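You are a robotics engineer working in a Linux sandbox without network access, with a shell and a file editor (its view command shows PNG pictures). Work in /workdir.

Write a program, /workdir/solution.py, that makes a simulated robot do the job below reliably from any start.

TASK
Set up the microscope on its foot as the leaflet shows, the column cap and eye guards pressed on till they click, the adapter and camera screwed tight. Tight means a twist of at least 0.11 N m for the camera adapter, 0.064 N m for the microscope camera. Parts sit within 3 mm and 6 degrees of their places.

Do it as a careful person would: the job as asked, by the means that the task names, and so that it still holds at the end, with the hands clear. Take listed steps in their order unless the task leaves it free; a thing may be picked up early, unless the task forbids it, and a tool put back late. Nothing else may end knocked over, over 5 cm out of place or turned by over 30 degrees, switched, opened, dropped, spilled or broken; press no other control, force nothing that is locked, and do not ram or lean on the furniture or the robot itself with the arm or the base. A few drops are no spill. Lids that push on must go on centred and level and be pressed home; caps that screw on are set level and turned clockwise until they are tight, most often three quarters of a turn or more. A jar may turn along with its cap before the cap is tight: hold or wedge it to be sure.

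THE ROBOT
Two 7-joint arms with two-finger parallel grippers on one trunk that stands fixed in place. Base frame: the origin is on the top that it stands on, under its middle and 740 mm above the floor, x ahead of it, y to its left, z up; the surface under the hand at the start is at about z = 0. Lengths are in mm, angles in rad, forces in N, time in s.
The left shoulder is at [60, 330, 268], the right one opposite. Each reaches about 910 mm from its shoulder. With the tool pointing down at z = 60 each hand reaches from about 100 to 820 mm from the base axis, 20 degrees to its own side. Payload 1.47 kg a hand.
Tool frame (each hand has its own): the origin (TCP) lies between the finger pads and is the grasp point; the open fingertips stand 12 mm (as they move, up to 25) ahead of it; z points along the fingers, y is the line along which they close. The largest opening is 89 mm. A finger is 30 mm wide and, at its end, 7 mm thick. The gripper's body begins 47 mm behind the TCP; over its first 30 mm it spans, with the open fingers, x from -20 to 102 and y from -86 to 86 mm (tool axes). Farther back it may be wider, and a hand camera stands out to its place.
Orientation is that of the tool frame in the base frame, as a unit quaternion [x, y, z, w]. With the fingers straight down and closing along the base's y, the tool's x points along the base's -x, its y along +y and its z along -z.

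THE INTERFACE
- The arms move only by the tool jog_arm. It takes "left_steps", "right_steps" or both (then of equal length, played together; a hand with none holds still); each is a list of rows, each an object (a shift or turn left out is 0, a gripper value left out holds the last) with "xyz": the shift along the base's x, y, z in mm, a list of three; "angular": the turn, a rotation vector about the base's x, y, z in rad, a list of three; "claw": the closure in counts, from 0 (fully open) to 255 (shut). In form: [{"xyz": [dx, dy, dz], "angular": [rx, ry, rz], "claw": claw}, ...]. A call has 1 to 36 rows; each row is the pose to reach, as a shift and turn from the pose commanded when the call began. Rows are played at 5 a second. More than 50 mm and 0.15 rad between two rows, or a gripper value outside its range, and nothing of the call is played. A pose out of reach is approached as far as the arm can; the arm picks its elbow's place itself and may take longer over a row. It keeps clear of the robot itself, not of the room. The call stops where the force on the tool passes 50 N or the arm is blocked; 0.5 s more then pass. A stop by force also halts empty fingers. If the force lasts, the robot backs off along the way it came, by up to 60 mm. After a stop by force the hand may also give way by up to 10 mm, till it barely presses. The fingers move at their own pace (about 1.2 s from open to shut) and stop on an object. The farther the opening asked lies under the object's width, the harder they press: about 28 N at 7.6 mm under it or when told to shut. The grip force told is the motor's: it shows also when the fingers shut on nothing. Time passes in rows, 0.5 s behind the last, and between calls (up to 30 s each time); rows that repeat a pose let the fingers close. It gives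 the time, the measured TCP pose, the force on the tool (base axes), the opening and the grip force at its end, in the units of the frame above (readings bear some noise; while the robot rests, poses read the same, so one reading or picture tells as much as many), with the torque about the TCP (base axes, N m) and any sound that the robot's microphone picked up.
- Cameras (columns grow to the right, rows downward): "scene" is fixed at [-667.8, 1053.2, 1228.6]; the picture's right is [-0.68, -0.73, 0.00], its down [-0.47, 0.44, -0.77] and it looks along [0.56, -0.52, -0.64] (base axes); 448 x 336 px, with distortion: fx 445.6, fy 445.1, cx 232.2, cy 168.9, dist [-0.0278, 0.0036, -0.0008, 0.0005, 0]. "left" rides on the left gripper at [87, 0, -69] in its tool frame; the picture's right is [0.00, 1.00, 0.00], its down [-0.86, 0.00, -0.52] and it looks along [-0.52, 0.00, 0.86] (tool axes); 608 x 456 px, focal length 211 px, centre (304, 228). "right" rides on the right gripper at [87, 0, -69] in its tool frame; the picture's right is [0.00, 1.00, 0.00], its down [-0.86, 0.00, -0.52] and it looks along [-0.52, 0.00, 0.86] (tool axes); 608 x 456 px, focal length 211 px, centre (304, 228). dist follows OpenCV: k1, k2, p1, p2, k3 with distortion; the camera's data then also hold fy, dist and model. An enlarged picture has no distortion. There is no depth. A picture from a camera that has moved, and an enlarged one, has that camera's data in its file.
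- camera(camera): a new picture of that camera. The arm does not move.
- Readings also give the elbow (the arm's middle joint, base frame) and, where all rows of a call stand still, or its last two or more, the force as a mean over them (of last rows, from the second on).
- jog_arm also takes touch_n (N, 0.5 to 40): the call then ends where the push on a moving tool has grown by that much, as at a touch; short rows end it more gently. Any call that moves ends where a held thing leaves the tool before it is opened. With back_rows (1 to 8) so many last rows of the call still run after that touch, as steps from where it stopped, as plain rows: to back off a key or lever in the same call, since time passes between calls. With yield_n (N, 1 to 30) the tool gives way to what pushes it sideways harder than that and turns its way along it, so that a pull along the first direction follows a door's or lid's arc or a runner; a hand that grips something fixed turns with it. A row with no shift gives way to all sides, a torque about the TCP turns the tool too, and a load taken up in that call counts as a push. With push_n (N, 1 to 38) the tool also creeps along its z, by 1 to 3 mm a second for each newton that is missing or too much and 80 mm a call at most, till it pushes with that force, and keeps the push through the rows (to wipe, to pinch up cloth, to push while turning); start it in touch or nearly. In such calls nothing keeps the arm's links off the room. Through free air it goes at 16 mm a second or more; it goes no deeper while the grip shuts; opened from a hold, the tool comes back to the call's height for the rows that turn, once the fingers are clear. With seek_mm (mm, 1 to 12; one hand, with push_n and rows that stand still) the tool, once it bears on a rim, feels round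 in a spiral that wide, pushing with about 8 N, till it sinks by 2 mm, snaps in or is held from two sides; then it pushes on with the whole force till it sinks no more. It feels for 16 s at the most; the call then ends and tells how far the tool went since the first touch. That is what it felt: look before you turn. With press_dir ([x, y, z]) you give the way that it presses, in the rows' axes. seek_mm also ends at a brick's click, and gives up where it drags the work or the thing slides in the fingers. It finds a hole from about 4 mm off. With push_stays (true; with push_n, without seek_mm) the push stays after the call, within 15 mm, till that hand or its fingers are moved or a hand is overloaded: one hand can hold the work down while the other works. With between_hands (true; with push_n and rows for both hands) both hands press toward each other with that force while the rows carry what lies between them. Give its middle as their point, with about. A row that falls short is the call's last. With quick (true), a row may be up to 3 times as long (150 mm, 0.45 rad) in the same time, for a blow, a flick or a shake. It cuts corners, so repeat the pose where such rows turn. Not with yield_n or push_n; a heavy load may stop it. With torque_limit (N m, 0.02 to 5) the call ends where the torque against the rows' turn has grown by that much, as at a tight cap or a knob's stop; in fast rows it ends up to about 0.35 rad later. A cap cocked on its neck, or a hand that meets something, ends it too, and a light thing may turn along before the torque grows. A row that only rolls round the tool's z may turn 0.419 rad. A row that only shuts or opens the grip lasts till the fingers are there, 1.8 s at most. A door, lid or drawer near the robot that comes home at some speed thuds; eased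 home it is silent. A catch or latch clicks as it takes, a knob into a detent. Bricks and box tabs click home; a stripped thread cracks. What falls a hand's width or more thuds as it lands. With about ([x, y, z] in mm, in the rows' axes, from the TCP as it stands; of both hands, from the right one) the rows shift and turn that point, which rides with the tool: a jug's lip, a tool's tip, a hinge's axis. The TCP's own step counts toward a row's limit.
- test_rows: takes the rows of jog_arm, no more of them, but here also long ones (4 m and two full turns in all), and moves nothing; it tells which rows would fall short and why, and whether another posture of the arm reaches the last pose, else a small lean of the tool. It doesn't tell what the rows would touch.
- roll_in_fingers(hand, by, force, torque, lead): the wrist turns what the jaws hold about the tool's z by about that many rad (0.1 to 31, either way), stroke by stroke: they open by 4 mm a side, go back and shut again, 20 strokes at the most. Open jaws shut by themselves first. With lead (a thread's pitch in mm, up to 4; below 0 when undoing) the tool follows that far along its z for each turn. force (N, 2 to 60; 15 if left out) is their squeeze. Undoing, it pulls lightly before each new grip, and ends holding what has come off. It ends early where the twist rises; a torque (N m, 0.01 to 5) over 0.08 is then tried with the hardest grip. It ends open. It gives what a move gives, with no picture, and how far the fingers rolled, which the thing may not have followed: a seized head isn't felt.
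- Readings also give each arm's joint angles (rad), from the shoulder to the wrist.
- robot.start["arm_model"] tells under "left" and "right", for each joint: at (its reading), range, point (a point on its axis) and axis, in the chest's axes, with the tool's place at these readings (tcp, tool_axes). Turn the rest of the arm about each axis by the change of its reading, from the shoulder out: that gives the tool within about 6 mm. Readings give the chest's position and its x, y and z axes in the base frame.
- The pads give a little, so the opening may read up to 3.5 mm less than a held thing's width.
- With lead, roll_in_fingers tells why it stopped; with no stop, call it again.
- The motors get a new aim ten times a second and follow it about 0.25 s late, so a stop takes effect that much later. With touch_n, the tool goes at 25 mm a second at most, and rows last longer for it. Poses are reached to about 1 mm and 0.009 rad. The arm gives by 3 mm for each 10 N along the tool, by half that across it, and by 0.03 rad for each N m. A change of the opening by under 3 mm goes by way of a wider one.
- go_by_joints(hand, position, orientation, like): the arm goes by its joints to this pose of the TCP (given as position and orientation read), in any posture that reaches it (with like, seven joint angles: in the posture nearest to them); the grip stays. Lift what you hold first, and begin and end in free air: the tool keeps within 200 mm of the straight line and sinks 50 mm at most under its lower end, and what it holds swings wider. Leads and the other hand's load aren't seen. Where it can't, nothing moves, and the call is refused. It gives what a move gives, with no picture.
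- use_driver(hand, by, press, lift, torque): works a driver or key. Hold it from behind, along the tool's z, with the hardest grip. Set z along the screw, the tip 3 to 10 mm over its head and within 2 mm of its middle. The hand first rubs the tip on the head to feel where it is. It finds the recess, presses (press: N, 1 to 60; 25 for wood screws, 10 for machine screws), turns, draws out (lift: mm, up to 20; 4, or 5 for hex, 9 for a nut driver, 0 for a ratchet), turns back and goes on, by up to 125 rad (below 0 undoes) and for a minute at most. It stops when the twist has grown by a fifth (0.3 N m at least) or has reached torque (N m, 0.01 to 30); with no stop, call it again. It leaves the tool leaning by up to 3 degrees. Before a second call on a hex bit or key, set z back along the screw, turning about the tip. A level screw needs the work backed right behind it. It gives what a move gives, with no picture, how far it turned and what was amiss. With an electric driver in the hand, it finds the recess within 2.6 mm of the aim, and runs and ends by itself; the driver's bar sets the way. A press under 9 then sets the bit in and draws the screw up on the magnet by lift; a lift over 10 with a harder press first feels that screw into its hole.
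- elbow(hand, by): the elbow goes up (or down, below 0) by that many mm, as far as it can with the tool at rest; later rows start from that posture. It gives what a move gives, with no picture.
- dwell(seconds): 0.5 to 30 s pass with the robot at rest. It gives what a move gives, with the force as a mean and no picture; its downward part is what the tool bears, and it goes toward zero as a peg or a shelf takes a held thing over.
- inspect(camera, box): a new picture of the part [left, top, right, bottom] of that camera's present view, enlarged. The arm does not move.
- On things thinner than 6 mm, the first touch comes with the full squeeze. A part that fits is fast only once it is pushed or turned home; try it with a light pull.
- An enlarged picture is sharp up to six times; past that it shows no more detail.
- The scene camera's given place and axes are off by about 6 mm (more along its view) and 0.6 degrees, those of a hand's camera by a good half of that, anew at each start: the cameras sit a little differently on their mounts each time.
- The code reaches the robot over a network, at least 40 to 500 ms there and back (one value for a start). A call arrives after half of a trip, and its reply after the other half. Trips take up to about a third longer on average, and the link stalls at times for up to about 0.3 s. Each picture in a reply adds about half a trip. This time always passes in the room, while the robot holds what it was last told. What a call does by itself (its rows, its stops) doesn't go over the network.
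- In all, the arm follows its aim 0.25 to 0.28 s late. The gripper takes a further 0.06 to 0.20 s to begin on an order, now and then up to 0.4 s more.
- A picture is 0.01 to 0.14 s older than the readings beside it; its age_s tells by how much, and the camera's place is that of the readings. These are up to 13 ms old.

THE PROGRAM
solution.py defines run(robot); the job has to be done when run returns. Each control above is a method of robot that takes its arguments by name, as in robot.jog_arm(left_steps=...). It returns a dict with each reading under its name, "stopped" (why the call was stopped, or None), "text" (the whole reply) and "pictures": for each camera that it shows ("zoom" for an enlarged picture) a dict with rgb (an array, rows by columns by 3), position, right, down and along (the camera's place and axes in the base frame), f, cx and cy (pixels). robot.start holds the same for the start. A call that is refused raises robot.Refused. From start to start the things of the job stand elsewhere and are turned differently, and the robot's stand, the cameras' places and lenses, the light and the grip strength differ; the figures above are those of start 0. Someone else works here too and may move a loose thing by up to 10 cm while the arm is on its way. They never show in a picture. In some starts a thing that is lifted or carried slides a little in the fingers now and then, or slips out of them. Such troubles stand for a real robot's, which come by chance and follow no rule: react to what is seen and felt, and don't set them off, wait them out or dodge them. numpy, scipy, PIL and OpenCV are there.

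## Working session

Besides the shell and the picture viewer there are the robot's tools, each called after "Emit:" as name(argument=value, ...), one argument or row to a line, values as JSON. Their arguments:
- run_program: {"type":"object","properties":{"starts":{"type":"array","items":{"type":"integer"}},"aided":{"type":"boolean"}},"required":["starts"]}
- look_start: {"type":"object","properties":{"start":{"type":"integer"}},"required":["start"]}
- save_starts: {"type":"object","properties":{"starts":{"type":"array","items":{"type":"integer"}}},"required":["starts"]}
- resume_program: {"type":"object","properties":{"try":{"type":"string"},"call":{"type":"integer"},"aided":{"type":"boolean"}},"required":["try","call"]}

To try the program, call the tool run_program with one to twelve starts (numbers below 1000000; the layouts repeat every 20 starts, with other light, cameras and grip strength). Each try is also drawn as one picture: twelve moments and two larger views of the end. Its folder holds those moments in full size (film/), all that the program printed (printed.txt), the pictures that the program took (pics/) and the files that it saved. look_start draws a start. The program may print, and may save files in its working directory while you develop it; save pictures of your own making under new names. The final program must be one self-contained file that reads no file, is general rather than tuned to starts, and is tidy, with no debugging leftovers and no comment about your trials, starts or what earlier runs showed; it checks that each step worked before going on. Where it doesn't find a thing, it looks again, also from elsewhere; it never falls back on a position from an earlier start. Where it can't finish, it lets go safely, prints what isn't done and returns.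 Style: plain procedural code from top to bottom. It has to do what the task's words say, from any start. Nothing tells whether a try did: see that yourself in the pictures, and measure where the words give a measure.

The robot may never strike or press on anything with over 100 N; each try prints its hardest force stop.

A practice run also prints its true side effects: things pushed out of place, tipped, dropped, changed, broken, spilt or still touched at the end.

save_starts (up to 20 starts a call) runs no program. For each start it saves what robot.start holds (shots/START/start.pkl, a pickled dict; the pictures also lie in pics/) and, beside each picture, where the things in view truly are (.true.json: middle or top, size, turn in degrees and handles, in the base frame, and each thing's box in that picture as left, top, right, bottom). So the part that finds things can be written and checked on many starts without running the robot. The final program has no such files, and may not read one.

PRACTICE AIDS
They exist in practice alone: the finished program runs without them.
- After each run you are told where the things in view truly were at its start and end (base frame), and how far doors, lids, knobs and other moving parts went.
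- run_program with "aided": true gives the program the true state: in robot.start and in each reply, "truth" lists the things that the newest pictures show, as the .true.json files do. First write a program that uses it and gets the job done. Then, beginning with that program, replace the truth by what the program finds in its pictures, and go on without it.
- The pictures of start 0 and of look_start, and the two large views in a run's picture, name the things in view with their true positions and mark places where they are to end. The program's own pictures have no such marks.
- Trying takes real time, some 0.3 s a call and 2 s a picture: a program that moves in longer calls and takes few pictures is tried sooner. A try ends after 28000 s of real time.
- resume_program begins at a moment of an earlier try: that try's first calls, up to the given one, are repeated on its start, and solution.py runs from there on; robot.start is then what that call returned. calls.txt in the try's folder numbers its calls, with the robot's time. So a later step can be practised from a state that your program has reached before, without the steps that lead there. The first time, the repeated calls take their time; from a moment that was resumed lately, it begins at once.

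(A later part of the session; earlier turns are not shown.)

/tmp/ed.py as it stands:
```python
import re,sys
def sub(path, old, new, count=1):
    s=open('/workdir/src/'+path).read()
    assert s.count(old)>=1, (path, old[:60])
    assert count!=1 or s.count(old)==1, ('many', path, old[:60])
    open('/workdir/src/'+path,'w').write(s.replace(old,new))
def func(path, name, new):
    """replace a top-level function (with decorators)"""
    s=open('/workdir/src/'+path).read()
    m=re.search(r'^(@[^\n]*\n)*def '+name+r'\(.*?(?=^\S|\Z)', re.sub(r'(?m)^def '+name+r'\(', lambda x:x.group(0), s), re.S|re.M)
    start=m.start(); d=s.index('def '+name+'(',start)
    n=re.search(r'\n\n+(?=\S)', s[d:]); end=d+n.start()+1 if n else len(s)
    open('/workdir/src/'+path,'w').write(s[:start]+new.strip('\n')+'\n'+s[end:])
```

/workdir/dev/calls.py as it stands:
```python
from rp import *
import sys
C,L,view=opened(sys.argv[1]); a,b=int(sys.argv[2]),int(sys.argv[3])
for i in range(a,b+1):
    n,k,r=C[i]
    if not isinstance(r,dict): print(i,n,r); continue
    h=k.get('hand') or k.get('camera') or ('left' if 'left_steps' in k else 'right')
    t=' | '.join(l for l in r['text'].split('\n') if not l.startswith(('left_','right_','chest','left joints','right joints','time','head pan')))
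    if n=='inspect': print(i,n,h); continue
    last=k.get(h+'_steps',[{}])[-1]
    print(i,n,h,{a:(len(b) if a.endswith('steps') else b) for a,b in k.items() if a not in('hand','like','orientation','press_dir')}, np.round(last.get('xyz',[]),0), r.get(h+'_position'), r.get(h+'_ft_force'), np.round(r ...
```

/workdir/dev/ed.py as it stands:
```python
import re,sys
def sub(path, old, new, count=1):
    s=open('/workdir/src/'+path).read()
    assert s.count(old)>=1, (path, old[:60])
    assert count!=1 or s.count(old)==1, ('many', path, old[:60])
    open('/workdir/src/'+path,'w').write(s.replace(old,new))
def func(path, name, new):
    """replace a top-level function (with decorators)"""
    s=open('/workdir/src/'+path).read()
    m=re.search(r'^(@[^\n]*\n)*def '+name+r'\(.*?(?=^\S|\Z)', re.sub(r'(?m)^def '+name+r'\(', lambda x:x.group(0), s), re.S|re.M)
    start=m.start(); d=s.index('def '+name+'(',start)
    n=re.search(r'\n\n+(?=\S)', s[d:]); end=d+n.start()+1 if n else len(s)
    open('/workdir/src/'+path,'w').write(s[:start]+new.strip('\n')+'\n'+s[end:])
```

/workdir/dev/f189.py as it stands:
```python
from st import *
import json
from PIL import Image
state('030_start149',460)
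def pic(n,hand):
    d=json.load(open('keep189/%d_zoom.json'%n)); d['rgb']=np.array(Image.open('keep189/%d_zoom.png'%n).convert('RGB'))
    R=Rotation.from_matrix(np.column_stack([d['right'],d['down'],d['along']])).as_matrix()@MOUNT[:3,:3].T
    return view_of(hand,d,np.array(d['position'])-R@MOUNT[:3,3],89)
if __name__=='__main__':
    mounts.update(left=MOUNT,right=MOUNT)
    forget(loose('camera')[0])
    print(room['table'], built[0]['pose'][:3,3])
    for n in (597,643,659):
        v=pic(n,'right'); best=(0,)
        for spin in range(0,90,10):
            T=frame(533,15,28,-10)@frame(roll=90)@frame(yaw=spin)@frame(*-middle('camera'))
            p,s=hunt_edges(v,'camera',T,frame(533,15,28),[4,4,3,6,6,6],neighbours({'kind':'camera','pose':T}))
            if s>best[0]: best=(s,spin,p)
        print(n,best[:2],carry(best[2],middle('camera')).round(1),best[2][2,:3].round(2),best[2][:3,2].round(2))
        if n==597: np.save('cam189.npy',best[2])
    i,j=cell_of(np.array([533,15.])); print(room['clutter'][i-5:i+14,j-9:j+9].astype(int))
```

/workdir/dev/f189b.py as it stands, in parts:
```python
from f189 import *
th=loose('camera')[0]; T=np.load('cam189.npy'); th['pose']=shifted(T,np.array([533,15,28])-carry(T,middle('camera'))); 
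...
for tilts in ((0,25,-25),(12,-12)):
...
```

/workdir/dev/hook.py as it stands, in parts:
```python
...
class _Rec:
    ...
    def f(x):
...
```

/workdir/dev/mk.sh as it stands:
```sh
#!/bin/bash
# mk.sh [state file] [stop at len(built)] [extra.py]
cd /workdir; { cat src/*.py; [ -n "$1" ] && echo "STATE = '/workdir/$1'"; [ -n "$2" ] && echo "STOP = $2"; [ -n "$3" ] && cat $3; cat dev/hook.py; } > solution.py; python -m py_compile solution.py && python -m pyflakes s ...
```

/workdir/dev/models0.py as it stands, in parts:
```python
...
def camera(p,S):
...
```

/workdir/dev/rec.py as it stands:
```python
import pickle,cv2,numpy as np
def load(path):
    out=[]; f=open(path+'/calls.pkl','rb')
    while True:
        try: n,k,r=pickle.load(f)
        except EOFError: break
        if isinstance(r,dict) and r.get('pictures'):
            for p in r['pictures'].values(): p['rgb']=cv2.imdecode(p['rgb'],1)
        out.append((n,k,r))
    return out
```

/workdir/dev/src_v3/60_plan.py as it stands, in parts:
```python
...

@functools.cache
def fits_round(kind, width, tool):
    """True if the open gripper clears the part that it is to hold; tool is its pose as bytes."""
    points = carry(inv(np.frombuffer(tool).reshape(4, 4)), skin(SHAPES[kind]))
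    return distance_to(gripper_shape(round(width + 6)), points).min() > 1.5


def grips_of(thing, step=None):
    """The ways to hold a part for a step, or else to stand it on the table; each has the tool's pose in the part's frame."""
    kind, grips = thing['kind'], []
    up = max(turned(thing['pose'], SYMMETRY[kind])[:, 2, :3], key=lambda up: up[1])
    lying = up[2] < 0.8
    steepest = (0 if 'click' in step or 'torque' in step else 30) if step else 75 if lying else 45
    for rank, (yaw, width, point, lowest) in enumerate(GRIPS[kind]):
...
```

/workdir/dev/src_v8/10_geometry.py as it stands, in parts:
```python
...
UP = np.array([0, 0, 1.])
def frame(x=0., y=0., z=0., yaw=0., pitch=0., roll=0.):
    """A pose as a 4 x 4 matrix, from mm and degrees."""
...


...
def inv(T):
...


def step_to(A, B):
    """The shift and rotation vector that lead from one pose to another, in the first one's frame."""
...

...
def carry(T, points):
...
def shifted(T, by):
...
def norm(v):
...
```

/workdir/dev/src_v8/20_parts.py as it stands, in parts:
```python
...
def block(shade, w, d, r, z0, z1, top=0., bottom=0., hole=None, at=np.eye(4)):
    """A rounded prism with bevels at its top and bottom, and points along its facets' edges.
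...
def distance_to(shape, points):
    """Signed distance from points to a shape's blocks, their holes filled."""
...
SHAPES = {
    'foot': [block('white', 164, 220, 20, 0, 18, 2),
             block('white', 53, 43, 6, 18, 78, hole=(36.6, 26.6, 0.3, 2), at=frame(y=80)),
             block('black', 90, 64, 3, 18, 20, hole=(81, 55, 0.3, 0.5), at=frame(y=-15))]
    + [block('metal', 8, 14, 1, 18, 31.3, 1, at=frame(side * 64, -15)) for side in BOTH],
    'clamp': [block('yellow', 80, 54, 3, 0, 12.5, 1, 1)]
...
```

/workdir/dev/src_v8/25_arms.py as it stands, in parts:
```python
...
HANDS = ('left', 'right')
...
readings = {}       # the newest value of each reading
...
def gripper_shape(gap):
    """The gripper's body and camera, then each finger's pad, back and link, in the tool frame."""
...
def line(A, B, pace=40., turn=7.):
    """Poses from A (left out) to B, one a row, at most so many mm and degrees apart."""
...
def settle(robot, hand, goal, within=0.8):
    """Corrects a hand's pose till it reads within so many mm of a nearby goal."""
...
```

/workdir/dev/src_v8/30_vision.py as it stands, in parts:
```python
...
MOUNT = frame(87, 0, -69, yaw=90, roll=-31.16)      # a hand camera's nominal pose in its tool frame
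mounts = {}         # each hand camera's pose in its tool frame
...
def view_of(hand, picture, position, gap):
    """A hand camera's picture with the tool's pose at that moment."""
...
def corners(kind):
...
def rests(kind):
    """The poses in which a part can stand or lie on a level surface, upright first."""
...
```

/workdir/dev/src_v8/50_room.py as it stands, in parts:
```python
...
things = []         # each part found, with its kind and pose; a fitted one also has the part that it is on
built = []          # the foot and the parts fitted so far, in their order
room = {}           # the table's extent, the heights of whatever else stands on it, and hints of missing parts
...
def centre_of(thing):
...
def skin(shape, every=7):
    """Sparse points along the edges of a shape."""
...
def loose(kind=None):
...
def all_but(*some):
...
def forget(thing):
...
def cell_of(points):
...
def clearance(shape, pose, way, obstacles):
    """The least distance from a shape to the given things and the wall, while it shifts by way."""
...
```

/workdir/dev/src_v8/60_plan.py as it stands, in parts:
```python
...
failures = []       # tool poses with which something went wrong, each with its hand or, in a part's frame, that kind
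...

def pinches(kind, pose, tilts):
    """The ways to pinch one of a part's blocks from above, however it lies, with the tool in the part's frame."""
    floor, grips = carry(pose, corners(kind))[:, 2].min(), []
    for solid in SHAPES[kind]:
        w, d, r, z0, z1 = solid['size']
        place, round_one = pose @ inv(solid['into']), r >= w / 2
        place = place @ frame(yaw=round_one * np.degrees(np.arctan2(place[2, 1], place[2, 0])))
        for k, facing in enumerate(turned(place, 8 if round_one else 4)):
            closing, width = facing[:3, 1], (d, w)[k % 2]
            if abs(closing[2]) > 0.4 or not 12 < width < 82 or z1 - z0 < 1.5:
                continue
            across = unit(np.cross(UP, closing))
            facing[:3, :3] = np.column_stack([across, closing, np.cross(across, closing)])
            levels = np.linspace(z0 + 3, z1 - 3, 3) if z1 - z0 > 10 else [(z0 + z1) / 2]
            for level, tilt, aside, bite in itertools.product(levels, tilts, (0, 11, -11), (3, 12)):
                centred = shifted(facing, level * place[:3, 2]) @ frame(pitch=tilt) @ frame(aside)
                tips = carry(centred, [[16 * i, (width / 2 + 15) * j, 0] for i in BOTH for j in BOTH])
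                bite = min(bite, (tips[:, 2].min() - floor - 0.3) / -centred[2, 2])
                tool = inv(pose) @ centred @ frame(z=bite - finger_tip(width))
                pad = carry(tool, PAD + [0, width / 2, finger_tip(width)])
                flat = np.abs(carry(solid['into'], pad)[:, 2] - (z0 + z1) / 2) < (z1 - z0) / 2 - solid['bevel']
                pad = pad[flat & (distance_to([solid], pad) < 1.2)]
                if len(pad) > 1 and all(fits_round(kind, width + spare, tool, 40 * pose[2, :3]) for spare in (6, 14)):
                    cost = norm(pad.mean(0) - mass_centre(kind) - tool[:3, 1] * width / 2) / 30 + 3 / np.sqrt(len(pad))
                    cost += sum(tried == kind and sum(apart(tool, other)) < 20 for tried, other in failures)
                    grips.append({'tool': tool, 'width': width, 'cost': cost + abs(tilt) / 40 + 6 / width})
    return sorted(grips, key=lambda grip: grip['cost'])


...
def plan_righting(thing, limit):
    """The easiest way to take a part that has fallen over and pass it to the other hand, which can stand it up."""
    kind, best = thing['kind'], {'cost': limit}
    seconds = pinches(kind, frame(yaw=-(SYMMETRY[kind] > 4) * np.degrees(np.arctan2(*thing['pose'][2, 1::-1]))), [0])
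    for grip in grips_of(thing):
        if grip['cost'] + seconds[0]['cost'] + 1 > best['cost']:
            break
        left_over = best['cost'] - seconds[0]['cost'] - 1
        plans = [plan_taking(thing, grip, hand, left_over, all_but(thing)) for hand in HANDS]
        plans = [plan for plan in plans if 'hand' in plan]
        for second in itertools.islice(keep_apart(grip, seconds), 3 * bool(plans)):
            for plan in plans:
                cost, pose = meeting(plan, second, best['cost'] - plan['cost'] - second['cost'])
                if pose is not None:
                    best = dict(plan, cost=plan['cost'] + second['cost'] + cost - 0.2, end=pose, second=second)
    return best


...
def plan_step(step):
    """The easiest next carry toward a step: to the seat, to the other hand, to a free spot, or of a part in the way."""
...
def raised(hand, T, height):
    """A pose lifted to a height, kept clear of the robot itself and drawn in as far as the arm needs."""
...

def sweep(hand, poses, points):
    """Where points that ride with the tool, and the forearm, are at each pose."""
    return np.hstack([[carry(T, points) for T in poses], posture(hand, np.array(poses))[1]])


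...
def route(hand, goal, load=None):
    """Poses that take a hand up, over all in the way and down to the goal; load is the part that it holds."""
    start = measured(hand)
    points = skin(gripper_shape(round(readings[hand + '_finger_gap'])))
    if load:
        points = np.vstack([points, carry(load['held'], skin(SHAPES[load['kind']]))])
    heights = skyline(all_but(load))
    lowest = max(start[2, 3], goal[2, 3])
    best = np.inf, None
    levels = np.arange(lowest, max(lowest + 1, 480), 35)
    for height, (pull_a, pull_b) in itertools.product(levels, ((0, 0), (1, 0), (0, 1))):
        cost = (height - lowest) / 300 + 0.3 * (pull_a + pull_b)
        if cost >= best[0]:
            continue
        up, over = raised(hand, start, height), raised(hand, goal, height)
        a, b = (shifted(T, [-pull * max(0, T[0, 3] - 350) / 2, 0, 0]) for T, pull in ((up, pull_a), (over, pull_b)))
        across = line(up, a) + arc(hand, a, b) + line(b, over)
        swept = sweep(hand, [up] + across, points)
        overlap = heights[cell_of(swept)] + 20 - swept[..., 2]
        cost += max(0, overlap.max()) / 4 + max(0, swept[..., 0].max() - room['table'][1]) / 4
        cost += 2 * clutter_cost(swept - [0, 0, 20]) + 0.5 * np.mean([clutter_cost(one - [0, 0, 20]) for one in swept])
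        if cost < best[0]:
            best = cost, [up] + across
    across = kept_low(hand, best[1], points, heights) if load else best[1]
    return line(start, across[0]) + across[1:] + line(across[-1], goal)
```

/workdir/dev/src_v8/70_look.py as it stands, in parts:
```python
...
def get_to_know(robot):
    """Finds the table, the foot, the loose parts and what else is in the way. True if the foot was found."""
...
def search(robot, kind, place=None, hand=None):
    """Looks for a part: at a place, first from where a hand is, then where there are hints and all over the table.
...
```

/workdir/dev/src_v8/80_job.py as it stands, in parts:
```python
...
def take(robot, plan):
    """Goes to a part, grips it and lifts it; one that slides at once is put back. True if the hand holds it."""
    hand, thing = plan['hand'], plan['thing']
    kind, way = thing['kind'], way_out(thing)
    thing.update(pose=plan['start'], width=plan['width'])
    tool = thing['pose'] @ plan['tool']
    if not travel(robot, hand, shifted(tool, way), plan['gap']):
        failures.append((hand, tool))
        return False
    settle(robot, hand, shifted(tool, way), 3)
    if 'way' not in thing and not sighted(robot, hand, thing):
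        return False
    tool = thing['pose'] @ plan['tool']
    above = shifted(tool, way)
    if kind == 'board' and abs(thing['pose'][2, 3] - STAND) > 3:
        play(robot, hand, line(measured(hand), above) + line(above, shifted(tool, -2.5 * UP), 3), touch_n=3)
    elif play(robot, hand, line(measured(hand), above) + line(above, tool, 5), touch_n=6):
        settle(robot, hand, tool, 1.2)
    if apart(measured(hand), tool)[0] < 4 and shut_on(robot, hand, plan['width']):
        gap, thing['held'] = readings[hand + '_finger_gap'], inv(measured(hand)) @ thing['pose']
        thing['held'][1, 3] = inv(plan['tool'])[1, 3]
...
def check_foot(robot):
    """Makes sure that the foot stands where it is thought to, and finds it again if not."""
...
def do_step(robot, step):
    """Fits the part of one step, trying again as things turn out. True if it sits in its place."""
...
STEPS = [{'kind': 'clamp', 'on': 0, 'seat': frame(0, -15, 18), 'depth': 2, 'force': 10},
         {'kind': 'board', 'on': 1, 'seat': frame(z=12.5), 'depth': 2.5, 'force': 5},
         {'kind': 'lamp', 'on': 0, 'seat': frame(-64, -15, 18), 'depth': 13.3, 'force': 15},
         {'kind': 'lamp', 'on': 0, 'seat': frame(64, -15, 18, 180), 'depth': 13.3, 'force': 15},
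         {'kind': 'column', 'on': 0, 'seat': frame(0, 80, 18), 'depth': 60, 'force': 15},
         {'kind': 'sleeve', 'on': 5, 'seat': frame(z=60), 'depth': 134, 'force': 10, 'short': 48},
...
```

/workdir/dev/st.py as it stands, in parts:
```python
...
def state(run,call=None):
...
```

```bash
cd /workdir/dev && python - <<'E'
from ed import *
import inspect; print(inspect.getsource(sub))
E
cat > mc.py <<'E'
"""how often a fallen part near the foot gets a plan"""
from st import *
import collections
def cases(seed, n):
    rng=np.random.default_rng(seed)
    runs=['030_start149','030_start150','030_start152','030_start147','030_start151']
    for run in runs:
        C,calls=state(run)
        for _ in range(n):
            k=rng.integers(len(calls)); step=STEPS[k]; kind=step['kind']
            s=pickle.load(open('/workdir/runs/%s/state_%d.pkl'%(run,calls[k]),'rb')); things[:]=s['things']; built[:]=s['built']; room.update(s['room']); failures.clear()
            th=loose(kind)[0]
            for o in loose(kind)[1:]: forget(o)
            lean=rng.random()<0.6
            for _ in range(200):
                side=rng.integers(4); half=(82,110)[side%2]
                edge=built[0]['pose']@frame(yaw=90*side)@frame(half,rng.uniform(-1,1)*((110,82)[side%2]-25))
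                R=rests(kind); rest=R[rng.integers(len(R))]
                yaw=90*rng.integers(4)+rng.normal()*12 if lean else rng.uniform(0,360)
                T=frame(pitch=rng.uniform(12,35)*lean)@frame(yaw=yaw)@rest
                pts=carry(T,skin(SHAPES[kind])); T=shifted(T,[0,-pts[:,1].mean(),-carry(T,corners(kind))[:,2].min()]); pts=carry(T,skin(SHAPES[kind]))
                T=edge@shifted(T,[-pts[pts[:,2]<18,0].min()+(0 if lean else rng.uniform(0,40)),0,-edge[2,3]])
                pts=carry(T,skin(SHAPES[kind]))
                if all(distance_to(SHAPES[o['kind']],carry(inv(o['pose']),pts)).min()>-1 for o in all_but(th)) and room['clutter'][cell_of(pts)].max()==0: break
            th['pose']=T
            yield run,step,th,lean
if __name__=='__main__':
    if len(sys.argv)>3: exec(open(sys.argv[3]).read(), data.__dict__)
    res=collections.defaultdict(list); t=time.time()
    for run,step,th,lean in cases(int(sys.argv[1]),int(sys.argv[2])):
        p=data.plan_step(step); res[lean].append((step['kind'],'hand' in p,round(th['pose'][2,2],1)))
    for lean,v in res.items(): print('leaning' if lean else 'flat', sum(x[1] for x in v),'of',len(v),'| none:',sorted('%s %.1f'%(x[0],x[2]) for x in v if not x[1]))
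    print('%.0f s'%(time.time()-t))
E
timeout 560 python mc.py 1 24
```

```text
def sub(path, old, new, count=1):
    s=open('/workdir/src/'+path).read()
    assert s.count(old)>=1, (path, old[:60])
    assert count!=1 or s.count(old)==1, ('many', path, old[:60])
    open('/workdir/src/'+path,'w').write(s.replace(old,new))
```

```bash
cd /workdir/dev && python - <<'E'
from ed import *
sub('60_plan.py', '''def pinches(kind, pose, tilts):
    """The ways to pinch one of a part's blocks from above, however it lies, with the tool in the part's frame."""
    floor, grips = carry(pose, corners(kind))[:, 2].min(), []
    for solid in SHAPES[kind]:
''', '''@functools.cache
def core(kind):
    """A slim block from one end of a part to the other, if both ends lie on its axis."""
    length = corners(kind)[:, 2].max()
    on_axis = distance_to(SHAPES[kind], np.outer([0, length], UP)).max() < 3
    return [block('black', 10, length, 0.1, -5, 5, at=frame(z=length / 2, roll=90))] if on_axis else []


def pinches(kind, pose, tilts):
    """The ways to pinch a part's blocks or its ends from above, however it lies, with the tool in the part's frame."""
    floor, grips = carry(pose, corners(kind))[:, 2].min(), []
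    for solid in SHAPES[kind] + core(kind):
''')
s=open('mc.py').read()
s=s.replace("p=data.plan_step(step); res","t1=time.time(); p=data.plan_step(step); print(run[-3:],step['kind'],int(lean),'%.2f'%th['pose'][2,2],'%.1f'%p['cost'],'none' if 'hand' not in p else 'pass' if 'second' in p else 'relay' if 'relay' in p else 'fit',p.get('width'),'%.0fs'%(time.time()-t1),file=sys.stderr,flush=True); res")
open('mc.py','w').write(s)
E
timeout 200 python f189b.py; python - <<'E'
from data import *
print({k:round(float(core(k)[0]['size'][1]),1) for k in SHAPES if core(k)})
E
```

```text
floor -0.6691128253107301
plan 7.422106595722895 left 3.082408905029297
(0, 25, -25) 72
  clear 6.1 sum 4.7 left 40.0 [-0.42  0.07 -0.91] [ 0.89 -0.17 -0.42] [1.9 0.  2.8 0.  0. ]
  clear 10.0 sum 4.8 left 40.0 [-0.42  0.07 -0.91] [ 0.89 -0.17 -0.42] [2.1 0.  2.8 0.  0. ]
  clear 9.2 sum 5.0 left 40.0 [-0.42  0.07 -0.91] [ 0.89 -0.17 -0.42] [1.7 0.  3.3 0.  0. ]
  clear 17.8 sum 5.2 left 40.0 [-0.42  0.07 -0.91] [ 0.89 -0.17 -0.42] [1.8 0.  3.3 0.  0. ]
  clear 16.1 sum 5.7 left 40.0 [-0.42  0.07 -0.91] [ 0.89 -0.17 -0.42] [1.9 0.  3.7 0.  0. ]
(12, -12) 48
  clear 0.4 sum 4.2 left 40.0 [-0.21  0.03 -0.98] [ 0.96 -0.18 -0.21] [1.5 0.  2.7 0.  0. ]
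  clear 9.1 sum 4.7 left 40.0 [-0.21  0.03 -0.98] [ 0.96 -0.18 -0.21] [1.6 0.  3.1 0.  0. ]
  clear 10.9 sum 4.9 left 40.0 [-0.21  0.03 -0.98] [ 0.96 -0.18 -0.21] [1.7 0.  3.1 0.  0. ]
  clear 0.4 sum 5.0 right 40.0 [-0.21  0.03 -0.98] [ 0.96 -0.18 -0.21] [1.5 0.  2.7 0.8 0. ]
  clear 9.1 sum 6.0 right 40.0 [-0.21  0.03 -0.98] [ 0.96 -0.18 -0.21] [1.6 0.  3.1 1.3 0. ]
{'clamp': 15.0, 'board': 3.0, 'column': 194.0, 'sleeve': 36.0, 'bracket': 64.0, 'cap': 14.0, 'zoom': 96.0, 'eyepiece': 49.2, 'guard': 14.0, 'adapter': 34.5, 'camera': 40.0}
```

```bash
cd /workdir/dev && echo 'core = lambda kind: []' > old_core.py && export OMP_NUM_THREADS=1 OPENBLAS_NUM_THREADS=1 && (timeout 480 python mc.py 1 14 old_core.py > mc_old.txt 2> mc_old.log & timeout 480 python mc.py 1 14 > mc_new.txt 2> mc_new.log; wait); cat mc_old.txt mc_new.txt; paste <(grep '^1' mc_old.log) <(grep '^1' mc_new.log | cut -d' ' -f5-) | column -t
```

```text
flat 32 of 32 | none: []
leaning 31 of 38 | none: ['adapter -0.6', 'column -0.5', 'eyepiece 0.9', 'guard 0.5', 'lamp -0.2', 'lamp -0.3', 'sleeve 0.9']
478 sbash: column: command not found
```

```bash
cd /workdir/dev && wc -l mc_old.log mc_new.log; cat mc_old.txt | wc -l; paste -d'|' <(grep '^1' mc_old.log) <(grep '^1' mc_new.log | cut -d' ' -f5-) | awk -F'|' '{split($1,a," "); split($2,b," "); if (a[5]!=b[1] || a[6]=="none") print}'
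```

```text
  51 mc_old.log
  70 mc_new.log
 121 total
0
149 cap 0 0.00 8.3 pass 30 8s|4.7 pass 14.0 7s
149 camera 1 -0.04 18.0 none None 0s|3.3 pass 40.0 2s
149 guard 0 0.00 9.0 relay 35 14s|4.8 pass 14.0 14s
149 guard 1 -0.07 18.0 none None 48s|5.1 pass 14.0 8s
150 clamp 0 -0.00 4.0 pass 54 5s|3.7 pass 15.0 5s
150 column 1 -0.49 18.0 none None 1s|18.0 none None 1s
150 lamp 1 -0.34 18.0 none None 1s|18.0 none None 1s
152 adapter 1 -0.61 18.0 none None 44s|18.0 none None 32s
152 lamp 1 -0.16 18.0 none None 1s|18.0 none None 0s
152 cap 1 -0.13 18.0 none None 58s|4.7 pass 14.0 3s
147 clamp 0 -0.00 4.0 pass 54 5s|3.3 pass 15.0 2s
|8.3 pass 49.2 18s
|4.9 pass 34.5 5s
|4.6 pass 35 12s
|0.3 fit 46 0s
|4.4 pass 25.4 6s
|3.9 pass 32 18s
|3.8 pass 23 5s
|1.0 fit 30 1s
|5.9 pass 14.0 9s
|2.4 fit 80 1s
|18.0 none None 35s
|18.0 none None 6s
|18.0 none None 14s
|6.7 fit 52 5s
|1.6 fit 46.8 0s
|4.3 pass 23 9s
|4.8 pass 31.9 2s
|3.6 fit 30 5s
|6.5 pass 30 2s
```

```bash
cd /workdir/dev && cat > f189c.py <<'E'
from f189 import *
keep=(list(things),list(built))
nums=sorted(int(f.split('/')[-1].split('_')[0]) for f in glob.glob('keep189/*_zoom.png'))
def load_pic(hand):
    n=nums.pop(0)
    d=json.load(open('keep189/%03d_zoom.json'%n)); d['rgb']=np.array(Image.open('keep189/%03d_zoom.png'%n).convert('RGB'))
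    R=Rotation.from_matrix(np.column_stack([d['right'],d['down'],d['along']])).as_matrix()@MOUNT[:3,:3].T
    print(n,hand,d['position'],round(d['f']))
    return view_of(hand,d,np.array(d['position'])-R@MOUNT[:3,3],89)
data.survey=lambda r:[load_pic(h) for h in 'left right left left left right right right'.split()]
data.look_at=lambda r,h,*a:h[0]; data.look=lambda r,h,*a:load_pic(h); data.tell_apart=lambda *a:None
things.clear(); built.clear(); mounts.update(left=MOUNT,right=MOUNT)
print(data.get_to_know(None), built[0]['pose'][:3,3], len(things), [centre_of(t).round() for t in loose('camera')], {h:step_to(MOUNT,mounts[h]).round(3) for h in HANDS})
things[:],built[:]=keep
forget(loose('camera')[0])
pickle.dump(dict(things=things,built=built,room=room,mounts=mounts,table_tints=table_tints,f={h:json.load(open('keep189/000_%s.json'%h))['f'] for h in HANDS}),open('state189.pkl','wb'))
E
python f189c.py 2>&1 | tail -16
cat > x_189.py <<'E'
def assemble(robot):
    get_to_know(robot)
    truth = {t['name']: np.round(t['centre']) for t in robot.camera(camera='right')['truth']}
    print(truth.get('microscope camera'), truth.get('prism head'), truth.get('zoom body'))
    if 'microscope camera' not in truth or norm(truth['microscope camera'] - [533, 15, 28]) > 30:
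        return print('replay differs')
    search(robot, 'camera', np.array([500, 0, 0.]))
    do_step(robot, STEPS[-1])
E
cd .. && dev/mk.sh dev/state189.pkl "" dev/x_189.py
```

```text
4 left [239.7, 707.7, 409.2] 211
8 right [238.8, -705.8, 409.3] 211
10 left [300.7, 330.7, 388.5] 211
14 left [490.9, 51.5, 388.4] 211
16 left [490.6, 400.6, 388.9] 211
21 right [299.2, -330.0, 388.5] 211
26 right [490.5, -49.8, 389.4] 211
28 right [489.3, -400.6, 389.2] 211
35 right [426.8, -38.7, 283.0] 402
41 right [360.4, 76.9, 284.2] 397
47 right [460.9, 18.9, 283.8] 421
58 left [336.5, -14.0, 284.1] 348
64 left [451.6, 52.3, 284.8] 371
70 left [395.1, -46.3, 284.9] 519
True [3.92623107e+02 2.03686397e+01 2.22049647e-04] 17 [array([ 433., -389.,   20.])] {'left': array([ 7.870e-01,  2.440e-01, -5.595e+00,  7.000e-03,  2.000e-03,
       -0.000e+00]), 'right': array([ 0.894,  0.684, -1.861, -0.002,  0.005,  0.008])}
```

Emit:
resume_program(
  try="034_start189",
  call=532,
  aided=true,
)

```text
start 189: the program ran to its end; ended at 1127 s after 3 calls; force stops 0; side effects: none; picture: runs/035_start189/film.png
truly, at the start (base frame, mm): microscope foot middle [392.0, 20.0, 39.0], turned -89.0 degrees; board clamp middle [182.0, 330.0, 8.0], turned 104.0 degrees; practice board middle [272.0, 305.0, 14.0], turned -90.0 degrees; spot lamp middle [415.0, 160.0, 34.0], turned 102.0 degrees; spot lamp middle [177.0, 121.0, 34.0], turned 56.0 degrees; microscope column middle [569.0, 28.0, 97.0], turned -166.0 degrees; spacer sleeve middle [555.0, 205.0, 18.0], turned 28.0 degrees; focus bracket middle [403.0, 251.0, 32.0], turned -91.0 degrees; zoom body middle [168.0, -204.0, 48.0], turned -12.0 degrees; prism head middle [312.0, -168.0, 35.0], turned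 114.0 degrees; microscope eyepiece middle [448.0, -321.0, 25.0], turned 91.0 degrees; microscope eyepiece middle [315.0, -342.0, 25.0], turned 1.0 degrees; column cap middle [520.0, 359.0, 7.0], turned -47.0 degrees; eye guard middle [133.0, -25.0, 7.0], turned -176.0 degrees; eye guard middle [179.0, -283.0, 7.0], turned -88.0 degrees; camera adapter middle [433.0, -151.0, 18.0], turned -7.0 degrees
truly, at the end (base frame, mm): microscope foot middle [393.0, 19.0, 39.0], turned -90.0 degrees; board clamp middle [378.0, 19.0, 26.0], turned -90.0 degrees; practice board middle [378.0, 19.0, 32.0], turned -90.0 degrees; spot lamp middle [377.0, 76.0, 52.0], turned -90.0 degrees; spot lamp middle [378.0, -38.0, 52.0], turned 90.0 degrees; microscope column middle [472.0, 20.0, 115.0], turned 90.0 degrees; spacer sleeve middle [473.0, 20.0, 96.0], turned 90.0 degrees; focus bracket middle [418.0, 20.0, 145.0], turned -90.0 degrees; zoom body middle [377.0, 20.0, 151.0], turned 88.0 degrees; prism head middle [371.0, 21.0, 219.0], turned -92.0 degrees; microscope eyepiece middle [330.0, -9.0, 248.0], turned -45.0 degrees; column cap middle [472.0, 20.0, 211.0], turned -146.0 degrees; camera adapter middle [397.0, 20.0, 251.0], turned -130.0 degrees; microscope camera middle [533.0, 15.0, 28.0], turned 169.0 degrees; silicone pad middle [288.0, 615.0, 14.0], turned -90.0 degrees; pressure plate middle [382.0, 615.0, 16.0], turned -90.0 degrees
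None [371.  21. 219.] [377.  20. 151.]
replay differs
Not done: camera
```

```bash
cd /workdir && cat > dev/x_189.py <<'E'
def assemble(robot):
    get_to_know(robot)
    search(robot, 'camera', np.array([500, 0, 0.]))
    do_step(robot, STEPS[-1])
_recognise = recognise
def recognise(*a):
    if _tm.process_time() > 400: raise TimeoutError
    return _recognise(*a)
E
dev/mk.sh dev/state189.pkl "" dev/x_189.py
```

```text
(no output)
```

Emit:
resume_program(
  try="034_start189",
  call=532,
)

```text
start 189: the program ran to its end; ended at 2652 s after 657 calls; force stops 3, the hardest at 67 N; side effects: none; picture: runs/036_start189/film.png
truly, at the start (base frame, mm): microscope foot middle [392.0, 20.0, 39.0], turned -89.0 degrees; board clamp middle [182.0, 330.0, 8.0], turned 104.0 degrees; practice board middle [272.0, 305.0, 14.0], turned -90.0 degrees; spot lamp middle [415.0, 160.0, 34.0], turned 102.0 degrees; spot lamp middle [177.0, 121.0, 34.0], turned 56.0 degrees; microscope column middle [569.0, 28.0, 97.0], turned -166.0 degrees; spacer sleeve middle [555.0, 205.0, 18.0], turned 28.0 degrees; focus bracket middle [403.0, 251.0, 32.0], turned -91.0 degrees; zoom body middle [168.0, -204.0, 48.0], turned -12.0 degrees; prism head middle [312.0, -168.0, 35.0], turned 114.0 degrees; microscope eyepiece middle [448.0, -321.0, 25.0], turned 91.0 degrees; microscope eyepiece middle [315.0, -342.0, 25.0], turned 1.0 degrees; column cap middle [520.0, 359.0, 7.0], turned -47.0 degrees; eye guard middle [133.0, -25.0, 7.0], turned -176.0 degrees; eye guard middle [179.0, -283.0, 7.0], turned -88.0 degrees; camera adapter middle [433.0, -151.0, 18.0], turned -7.0 degrees
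truly, at the end (base frame, mm): microscope foot middle [368.0, 28.0, 39.0], turned -84.0 degrees; board clamp middle [353.0, 26.0, 26.0], turned -84.0 degrees; practice board middle [353.0, 26.0, 32.0], turned -84.0 degrees; spot lamp middle [347.0, 83.0, 52.0], turned -84.0 degrees; spot lamp middle [359.0, -30.0, 52.0], turned 96.0 degrees; spacer sleeve middle [447.0, 36.0, 96.0], turned 96.0 degrees; focus bracket middle [393.0, 30.0, 145.0], turned -84.0 degrees; zoom body middle [352.0, 25.0, 151.0], turned 98.0 degrees; microscope eyepiece middle [302.0, 48.0, 248.0], turned 152.0 degrees; eye guard middle [268.0, 22.0, 25.0], turned -72.0 degrees; microscope camera middle [341.0, 23.0, 263.0], turned 93.0 degrees; silicone pad middle [288.0, 615.0, 14.0], turned -90.0 degrees; pressure plate middle [382.0, 615.0, 16.0], turned -90.0 degrees; thumb nut middle [475.0, 564.0, 7.0], turned 90.0 degrees; thumb nut middle [475.0, 622.0, 7.0], turned 90.0 degrees; lid middle [671.0, 480.0, 116.0], turned -94.0 degrees

                                  ~~~~~~~^^^^^^^^^^^^^^^^^^^^
  File "solution.py", line 1646, in sighted
    search(robot, thing['kind'], centre_of(thing), hand)
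    ~~~~~~^^^^^^^^^^^^^^^^^^^^^^^^^^^^^^^^^^^^^^^^^^^^^^
  File "solution.py", line 1569, in search
    merit, pose = max((merit, pose), recognise(robot, hand, kind, point), key=lambda find: find[0])
                                     ~~~~~~~~~^^^^^^^^^^^^^^^^^^^^^^^^^^
  File "solution.py", line 2035, in recognise
    if _tm.process_time() > 400: raise TimeoutError
                                 ^^^^^^^^^^^^^^^^^^
TimeoutError
```

```bash
cd /workdir && grep -v "confirm\|travel\|identify" runs/036_start189/log.txt | cut -c1-210 | head -50
```

```text
5 t1123 recognise camera (([531.6, 34.8, 23.0][-13.2, 89.8, 88.7] 1.21) ([525.7, 10.5, 0.0][0.8, -0.0, 0.0] 1.14) ([529.2, 31.2, 14.4][85.0, -57.9, -0.3] 1.13) ([540.5, 34.0, 22.9][-4.1, 89.8, 95.7] 1.08) ([535
6 t1123 recognise camera (([362.1, -154.2, 14.4][57.9, -57.9, -0.3] 0.73))
11 t1134 STEP 16 camera 14:40:12 cpu 12 rss 198
11 t1134 PLAN camera 6.94 left [-11.7, 0.4, 20.0][88.3, 0.0, 90.0] None (40.0 46 [0.0, 0.0, 35.0][-0.0, 0.0, 180.0] [433.4, 14.1, 396.3][-74.4, 42.8, 20.7])
17 t1160 seen camera [538.7, 35.1, 29.1][171.9, 66.7, -87.3] 0.52 (2.18 0.19)
19 t1160 recognise camera (([501.2, 21.4, 14.4][166.8, -57.9, -0.2] 1.08) ([554.3, 12.5, 14.4][-2.6, -57.9, -0.2] 0.98) ([554.8, -5.0, 23.0][-157.4, 89.9, 92.5] 0.77) ([570.4, 3.1, 14.4][-59.1, -57.9, -0.2] 0.6
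20 t1160 recognise camera (([342.0, 66.8, 41.5][52.7, 89.9, 90.0] 1.4) ([340.6, 59.2, 58.5][153.7, 0.0, -180.0] 1.25) ([338.2, 88.7, 32.9][97.9, -57.9, -0.2] 0.69) ([338.0, 29.8, 58.5][147.6, 0.0, 180.0] 0.55))
34 t1193 recognise camera (([530.0, -10.6, 23.0][161.2, 89.8, 86.8] 1.07) ([527.9, -3.5, 14.4][-82.0, -57.9, -0.3] 1.05) ([525.5, 12.8, -0.0][2.5, 0.0, 0.0] 1.03) ([538.0, -8.2, 14.4][-110.4, -57.9, -0.3] 0.95)
44 t1218 recognise camera (([535.1, 33.0, 23.0][-9.9, 89.9, 83.5] 1.22) ([553.4, 2.4, 14.4][-13.8, -57.9, -0.2] 1.09) ([535.0, -16.1, 22.9][-179.6, 89.9, 86.9] 1.06) ([536.5, 6.4, 0.0][76.2, -0.0, -0.0] 1.0) ([
45 t1218 recognise camera (([438.3, -23.6, 58.5][125.4, 0.0, 180.0] 0.52))
50 t1230 PLAN camera 6.99 left [-11.7, 0.2, 20.0][89.1, 0.0, 90.0] None (40.0 46 [0.0, 0.0, 35.0][-0.0, 0.0, 180.0] [433.5, 14.1, 396.3][-74.9, 42.9, 20.7])
53 t1249 PLAN camera 10.19 left [-11.7, 0.2, 20.0][89.1, 0.0, 90.0] None (40.0 46 [0.0, 0.0, 35.0][-0.0, 0.0, 180.0] [433.5, 14.1, 396.3][-74.9, 42.9, 20.7])
56 t1261 seen camera [536.8, 33.9, 27.1][171.0, 65.9, -90.7] 0.53 (0.47 3.01)
59 t1268 gripped [0.13, 0.49, 0.22] 39.7 27.3 [-0.4, 0.4, 0.2]
66 t1286   held camera [3.7, -0.2, -3.0][-0.1, 3.4, -0.0] 0.47
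66 t1286   held camera [-4.8, -10.0, 10.4][0.1, 4.3, 0.1] 0.29
70 t1303 HANDOVER False [0.0, -1.4, -22.5][0.1, 0.1, 0.3] stops so far: 1, the hardest at 50 N | stopped in row 8 (right hand): the force on the tool changed by as much as was asked; the commanded pose now lies
82 t1340   held camera [-0.2, 0.2, 2.7][0.3, 30.3, -0.3] 0.7
83 t1344 set down camera [340.8, -279.8, 23.1][114.4, 89.8, 24.8] 0.21 stops so far: 1, the hardest at 50 N | stopped in row 15 (left hand): the force on the tool changed by as much as was asked; the commanded 
85 t1347 PLAN camera 2.87 left [-11.0, -0.0, 22.0][0.0, 90.0, 0.0] None (46 46 [0.0, 0.0, 35.0][90.0, 0.0, 180.0] [426.3, 14.1, 396.3][-104.5, 43.1, -20.8])
88 t1357 seen camera [339.9, -281.5, 23.0][179.6, 89.8, 89.5] 0.73 (1.46 0.24)
90 t1363 gripped [-0.05, -0.24, -0.17] 45.9 27.3 [-0.4, -0.3, 0.8]
98 t1386   held camera [-1.8, 0.4, 0.3][-0.2, -1.5, -0.1] 0.66
98 t1386   held camera [0.9, 3.9, -1.4][0.3, -0.5, -0.1] 0.49
104 t1406 HANDOVER True [0.6, -0.4, 0.2][-0.1, 0.1, 0.2] stops so far: 1, the hardest at 50 N
116 t1442   held camera [1.3, -0.3, -1.4][-0.2, 1.5, 0.5] 0.73
117 t1445 set down camera [290.7, -250.0, 1.4][30.1, -0.3, -0.2] 1.39 stops so far: 1, the hardest at 50 N | stopped in row 13 (right hand): the force on the tool changed by as much as was asked; the commanded 
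119 t1448 PLAN camera 0.28 left [0.0, -0.0, 39.0][-0.0, 0.0, 180.0] None False
123 t1460 elbow left [-0.83, -0.47, -0.15, 2.16, -0.06, 1.45, 0.62] [-5.8, 270.9, 556.2]
129 t1472 seen camera [291.3, -252.4, -0.0][-60.1, -0.0, -0.0] 0.91 (2.77 0.1)
131 t1478 gripped [0.46, 0.52, -0.08] 45.8 27.8 [0.3, 0.6, -0.3]
135 t1485   held camera [1.3, 0.5, 0.4][0.2, -2.7, 0.1] 0.89
135 t1485   measured head [0.7, 0.3, -0.2][-0.6, 0.0, -0.0] 0.18
135 t1485   measured adapter [-3.9, 6.2, -0.3][0.7, -0.0, 0.3] 0.57
136 t1486 aligned [-0.36, 0.05, 11.04] [0.64, -0.34, -0.29] [-0.02, -0.02, 0.02] 45.8 stops so far: 1, the hardest at 50 N
137 t1489 touch [-0.02, 0.39, 0.64] [-0.39, -0.14, 0.2] [-0.06, -0.01, -0.01] 45.8 stops so far: 1, the hardest at 50 N | stopped in row 8 (left hand): the force on the tool changed by as much as was asked; the
138 t1494 turned 63.85 63.85 [403.4, 20.6, 299.6][-159.8, -1.8, -179.6] [-0.05, -0.05, 0.03] [0.5, -0.8, -1.5] (0.87 -5.93) stops so far: 1, the hardest at 50 N | stopped in row 16 (left hand): the torque grew 
142 t1503 LOST [402.3, 20.4, 261.6][20.3, -0.9, -0.3] 0.1 stops so far: 1, the hardest at 50 N
145 t1506   measured head [-4.2, -2.4, 0.2][-0.4, 0.0, 0.5] 0.24
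145 t1506   measured adapter [-2.7, 6.4, -1.0][0.7, -0.1, 0.5] 0.41
145 t1506   seated camera [1.2, -0.5, -5.8][1.8, 1.0, -4.4] 0.29
146 t1508 elbow left [-0.22, -0.15, 0.91, 1.78, 0.07, 1.42, 1.03] [59.0, 285.9, 563.7]
148 t1509 elbow left [-0.22, -0.15, 0.91, 1.78, 0.07, 1.42, 1.03] [59.0, 285.9, 563.7]
152 t1517   measured head [-2.5, 2.6, 0.8][-0.0, -0.2, 0.2] 0.15
152 t1517   measured adapter [0.0, -0.0, -0.0][0.0, 0.0, -0.0] 0.0
152 t1517   seated camera [1.4, 0.3, 0.2][-0.3, 0.2, 0.7] 0.16
154 t1517 recognise camera (([233.1, -14.8, 23.0][-92.0, 89.8, 94.0] 1.01) ([216.1, 15.2, 14.4][73.8, -57.9, -0.3] 0.9) ([209.2, 15.5, 22.9][3.3, 89.9, 94.6] 0.83) ([228.0, 27.6, 22.9][-38.6, 89.9, 85.8] 0.83) 
155 t1517 recognise camera (([233.8, 158.7, 23.0][-115.8, 89.9, 90.0] 0.62))
161 t1544 elbow left [0.8, -0.32, 0.37, 2.38, 0.13, 1.06, 1.61] [13.0, 350.2, 561.9]
166 t1549 recognise camera (([231.6, 112.4, 23.0][-158.8, 89.9, 90.0] 0.63))
```

```bash
cd /workdir && cp dev/final_v8.py solution.py && cd dev && python calls.py 036_start189 59 72 | cut -c1-230; grep -n "^6[0-9] \|^5[0-9] " ../runs/036_start189/log.txt | grep "travel\|confirm" | tail -4 | cut -c1-200
```

```text
200:50 t1230   confirm [541.1, 11.3, -2.8][70.5, -5.8, -1.8] 0.14 0.84
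202:53 t1249 travel left [537.6, 13.7, 112.6][-11.2, 25.0, -179.7] False stopped in row 10 (left hand): the force on the tool passed its limit at 50 N (the readings are from after the stop); the comma
204:55 t1261 travel left [537.6, 13.7, 112.6][-11.2, 25.0, -179.7] True None [0.85, -0.99, -1.71] [0.56, 0.83, -0.05, 1.13, 0.16, 1.58, 0.29]
208:62 t1277 travel left [419.2, 173.6, 452.2][-36.1, 0.0, -180.0] True None [-0.67, -0.3, -0.04] [0.52, -0.21, -0.09, 1.61, -0.02, 1.74, -0.2]Traceback (most recent call last):
  File "/workdir/dev/calls.py", line 3, in <module>
    C,L,view=opened(sys.argv[1]); a,b=int(sys.argv[2]),int(sys.argv[3])
             ~~~~~~^^^^^^^^^^^^^
  File "/workdir/dev/rp.py", line 11, in opened
    T=parse([l for l in L if ' calibrated ' in l][-1]); mounts.update(left=MOUNT@T[1],right=MOUNT@T[2])
            ~~~~~~~~~~~~~~~~~~~~~~~~~~~~~~~~~~~~~^^^^
IndexError: list index out of range
```

```bash
cd /workdir/dev && cat > g.py <<'E'
from rec import load
import cv2, numpy as np
C=load('/workdir/runs/036_start189')
ims=[]
for n in (56,66,135,145):
    p=C[n][2]['pictures']['zoom']['rgb']
    if p.ndim<3: p=cv2.imdecode(p,1)
    im=cv2.resize(p,(380,285),interpolation=cv2.INTER_AREA); cv2.putText(im,str(n),(4,16),0,0.5,(255,0,0)); ims.append(im)
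cv2.imwrite('/workdir/v/g.png',np.hstack(ims)[...,::-1])
for i,(n,k,r) in enumerate(C):
    if isinstance(r,dict) and r.get('stopped') and 'asked' not in r['stopped']: print(i,list(k),r['stopped'][:90],r['left_position'],r['right_position'])
E
python g.py
```

```text
53 ['left_steps'] stopped in row 10 (left hand): the force on the tool passed its limit at 50 N (the reading [518.6, 25.3, 193.0] [239.7, -619.9, 340.0]
504 ['left_steps'] stopped in row 9 (left hand): the force on the tool passed its limit at 63 N (the readings [298.4, 13.1, 285.2] [240.3, -619.5, 339.5]
515 ['left_steps'] stopped in row 12 (left hand): the force on the tool passed its limit at 67 N (the reading [287.1, 6.6, 282.7] [240.3, -619.5, 339.5]
```

View /workdir/v/g.png

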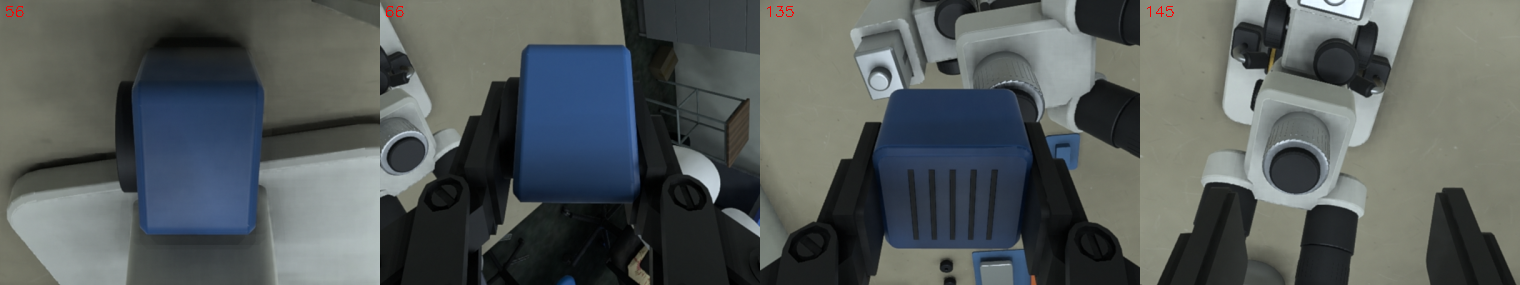

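```bash
cd /workdir/dev && python - <<'E'
from ed import *
sub('60_plan.py', '''def sweep(hand, poses, points):''', '''def plumb(hand, T, height):
    """The highest pose straight over this one, below a height, for which the hand need not move aside."""
    poses = (raised(hand, T, level) for level in np.arange(height - 20, T[2, 3], -20))
    return next((pose for pose in poses if norm((pose - T)[:2, 3]) < 1), T)


def sweep(hand, poses, points):''')
sub('60_plan.py', '''    return line(start, across[0]) + across[1:] + line(across[-1], goal)
''', '''    rise, fall = plumb(hand, start, across[0][2, 3]), plumb(hand, goal, across[-1][2, 3])
    return line(start, rise) + line(rise, across[0]) + across[1:] + line(across[-1], fall) + line(fall, goal)
''')
sub('60_plan.py', '''            break
        left_over = best['cost'] - seconds[0]['cost'] - 1
''', '''            break
        if abs(grip['tool'][2, 1]) > 0.9:       # a finger would cover the part's top
            continue
        left_over = best['cost'] - seconds[0]['cost'] - 1
''')
sub('80_job.py', '''        failures.append((hand, tool))
        return False
    settle(robot, hand, shifted(tool, way), 3)
''', '''        failures.append((hand, tool))
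        if 'force' in (readings['stopped'] or ''):
            check_foot(robot)
        return False
    settle(robot, hand, shifted(tool, way), 3)
''')
E
cat > f189d.py <<'E'
from st import *
C=load('/workdir/runs/036_start189'); readings.update(C[0][2])
for n,k,r in C[1:52]:
    if isinstance(r,dict): readings.update(r)
s=pickle.load(open('state189.pkl','rb')); things[:]=s['things']; built[:]=s['built']; room.update(s['room'])
goal=frame(537.6,13.7,112.6,-11.2,25,-179.7)
for name in ('new','old'):
    if name=='old': data.plumb=lambda h,T,z:T
    t=time.time(); R=route('left',goal); print(name,len(R),'%.2fs'%(time.time()-t))
    print(' '.join('%s:%.0f'%(T[:3,3].round().astype(int).tolist(),clearance(gripper_shape(54),T,0*UP,things)) for T in R[-10:]))
E
python f189d.py; cd .. && sed -i 's/> 400/> 120/' dev/x_189.py && dev/mk.sh dev/state189.pkl "" dev/x_189.py
```

```text
new 31 0.42s
[493, 45, 320]:98 [491, 46, 320]:96 [488, 47, 320]:95 [488, 47, 320]:95 [504, 36, 286]:79 [521, 25, 253]:24 [538, 14, 220]:27 [538, 14, 184]:18 [538, 14, 148]:18 [538, 14, 113]:20
old 32 0.32s
[491, 46, 320]:96 [488, 47, 320]:95 [488, 47, 320]:95 [496, 41, 285]:87 [504, 36, 251]:14 [513, 30, 216]:-0 [521, 25, 182]:-1 [529, 19, 147]:8 [538, 14, 113]:20 [538, 14, 113]:20
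```

Emit:
resume_program(
  try="034_start189",
  call=532,
)

```text
start 189: the program ran to its end; ended at 1505 s after 143 calls; force stops 0; side effects: none; picture: runs/037_start189/film.png
truly, at the start (base frame, mm): microscope foot middle [392.0, 20.0, 39.0], turned -89.0 degrees; board clamp middle [182.0, 330.0, 8.0], turned 104.0 degrees; practice board middle [272.0, 305.0, 14.0], turned -90.0 degrees; spot lamp middle [415.0, 160.0, 34.0], turned 102.0 degrees; spot lamp middle [177.0, 121.0, 34.0], turned 56.0 degrees; microscope column middle [569.0, 28.0, 97.0], turned -166.0 degrees; spacer sleeve middle [555.0, 205.0, 18.0], turned 28.0 degrees; focus bracket middle [403.0, 251.0, 32.0], turned -91.0 degrees; zoom body middle [168.0, -204.0, 48.0], turned -12.0 degrees; prism head middle [312.0, -168.0, 35.0], turned 114.0 degrees; microscope eyepiece middle [448.0, -321.0, 25.0], turned 91.0 degrees; microscope eyepiece middle [315.0, -342.0, 25.0], turned 1.0 degrees; column cap middle [520.0, 359.0, 7.0], turned -47.0 degrees; eye guard middle [133.0, -25.0, 7.0], turned -176.0 degrees; eye guard middle [179.0, -283.0, 7.0], turned -88.0 degrees; camera adapter middle [433.0, -151.0, 18.0], turned -7.0 degrees
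truly, at the end (base frame, mm): microscope foot middle [393.0, 20.0, 39.0], turned -89.0 degrees; board clamp middle [378.0, 19.0, 26.0], turned -89.0 degrees; practice board middle [379.0, 19.0, 32.0], turned -89.0 degrees; spot lamp middle [377.0, 77.0, 52.0], turned -89.0 degrees; spot lamp middle [379.0, -37.0, 52.0], turned 91.0 degrees; microscope column middle [473.0, 21.0, 115.0], turned 91.0 degrees; spacer sleeve middle [473.0, 21.0, 96.0], turned 91.0 degrees; focus bracket middle [418.0, 20.0, 145.0], turned -89.0 degrees; zoom body middle [377.0, 19.0, 151.0], turned 89.0 degrees; prism head middle [371.0, 19.0, 219.0], turned -90.0 degrees; microscope eyepiece middle [332.0, -13.0, 248.0], turned -42.0 degrees; microscope eyepiece middle [331.0, 49.0, 248.0], turned 139.0 degrees; column cap middle [442.0, 11.0, 173.0], turned 89.0 degrees; eye guard middle [316.0, -13.0, 269.0], turned -35.0 degrees; eye guard middle [316.0, 49.0, 269.0], turned -65.0 degrees; camera adapter middle [397.0, 19.0, 251.0], turned -128.0 degrees
The microscope is set up.
```

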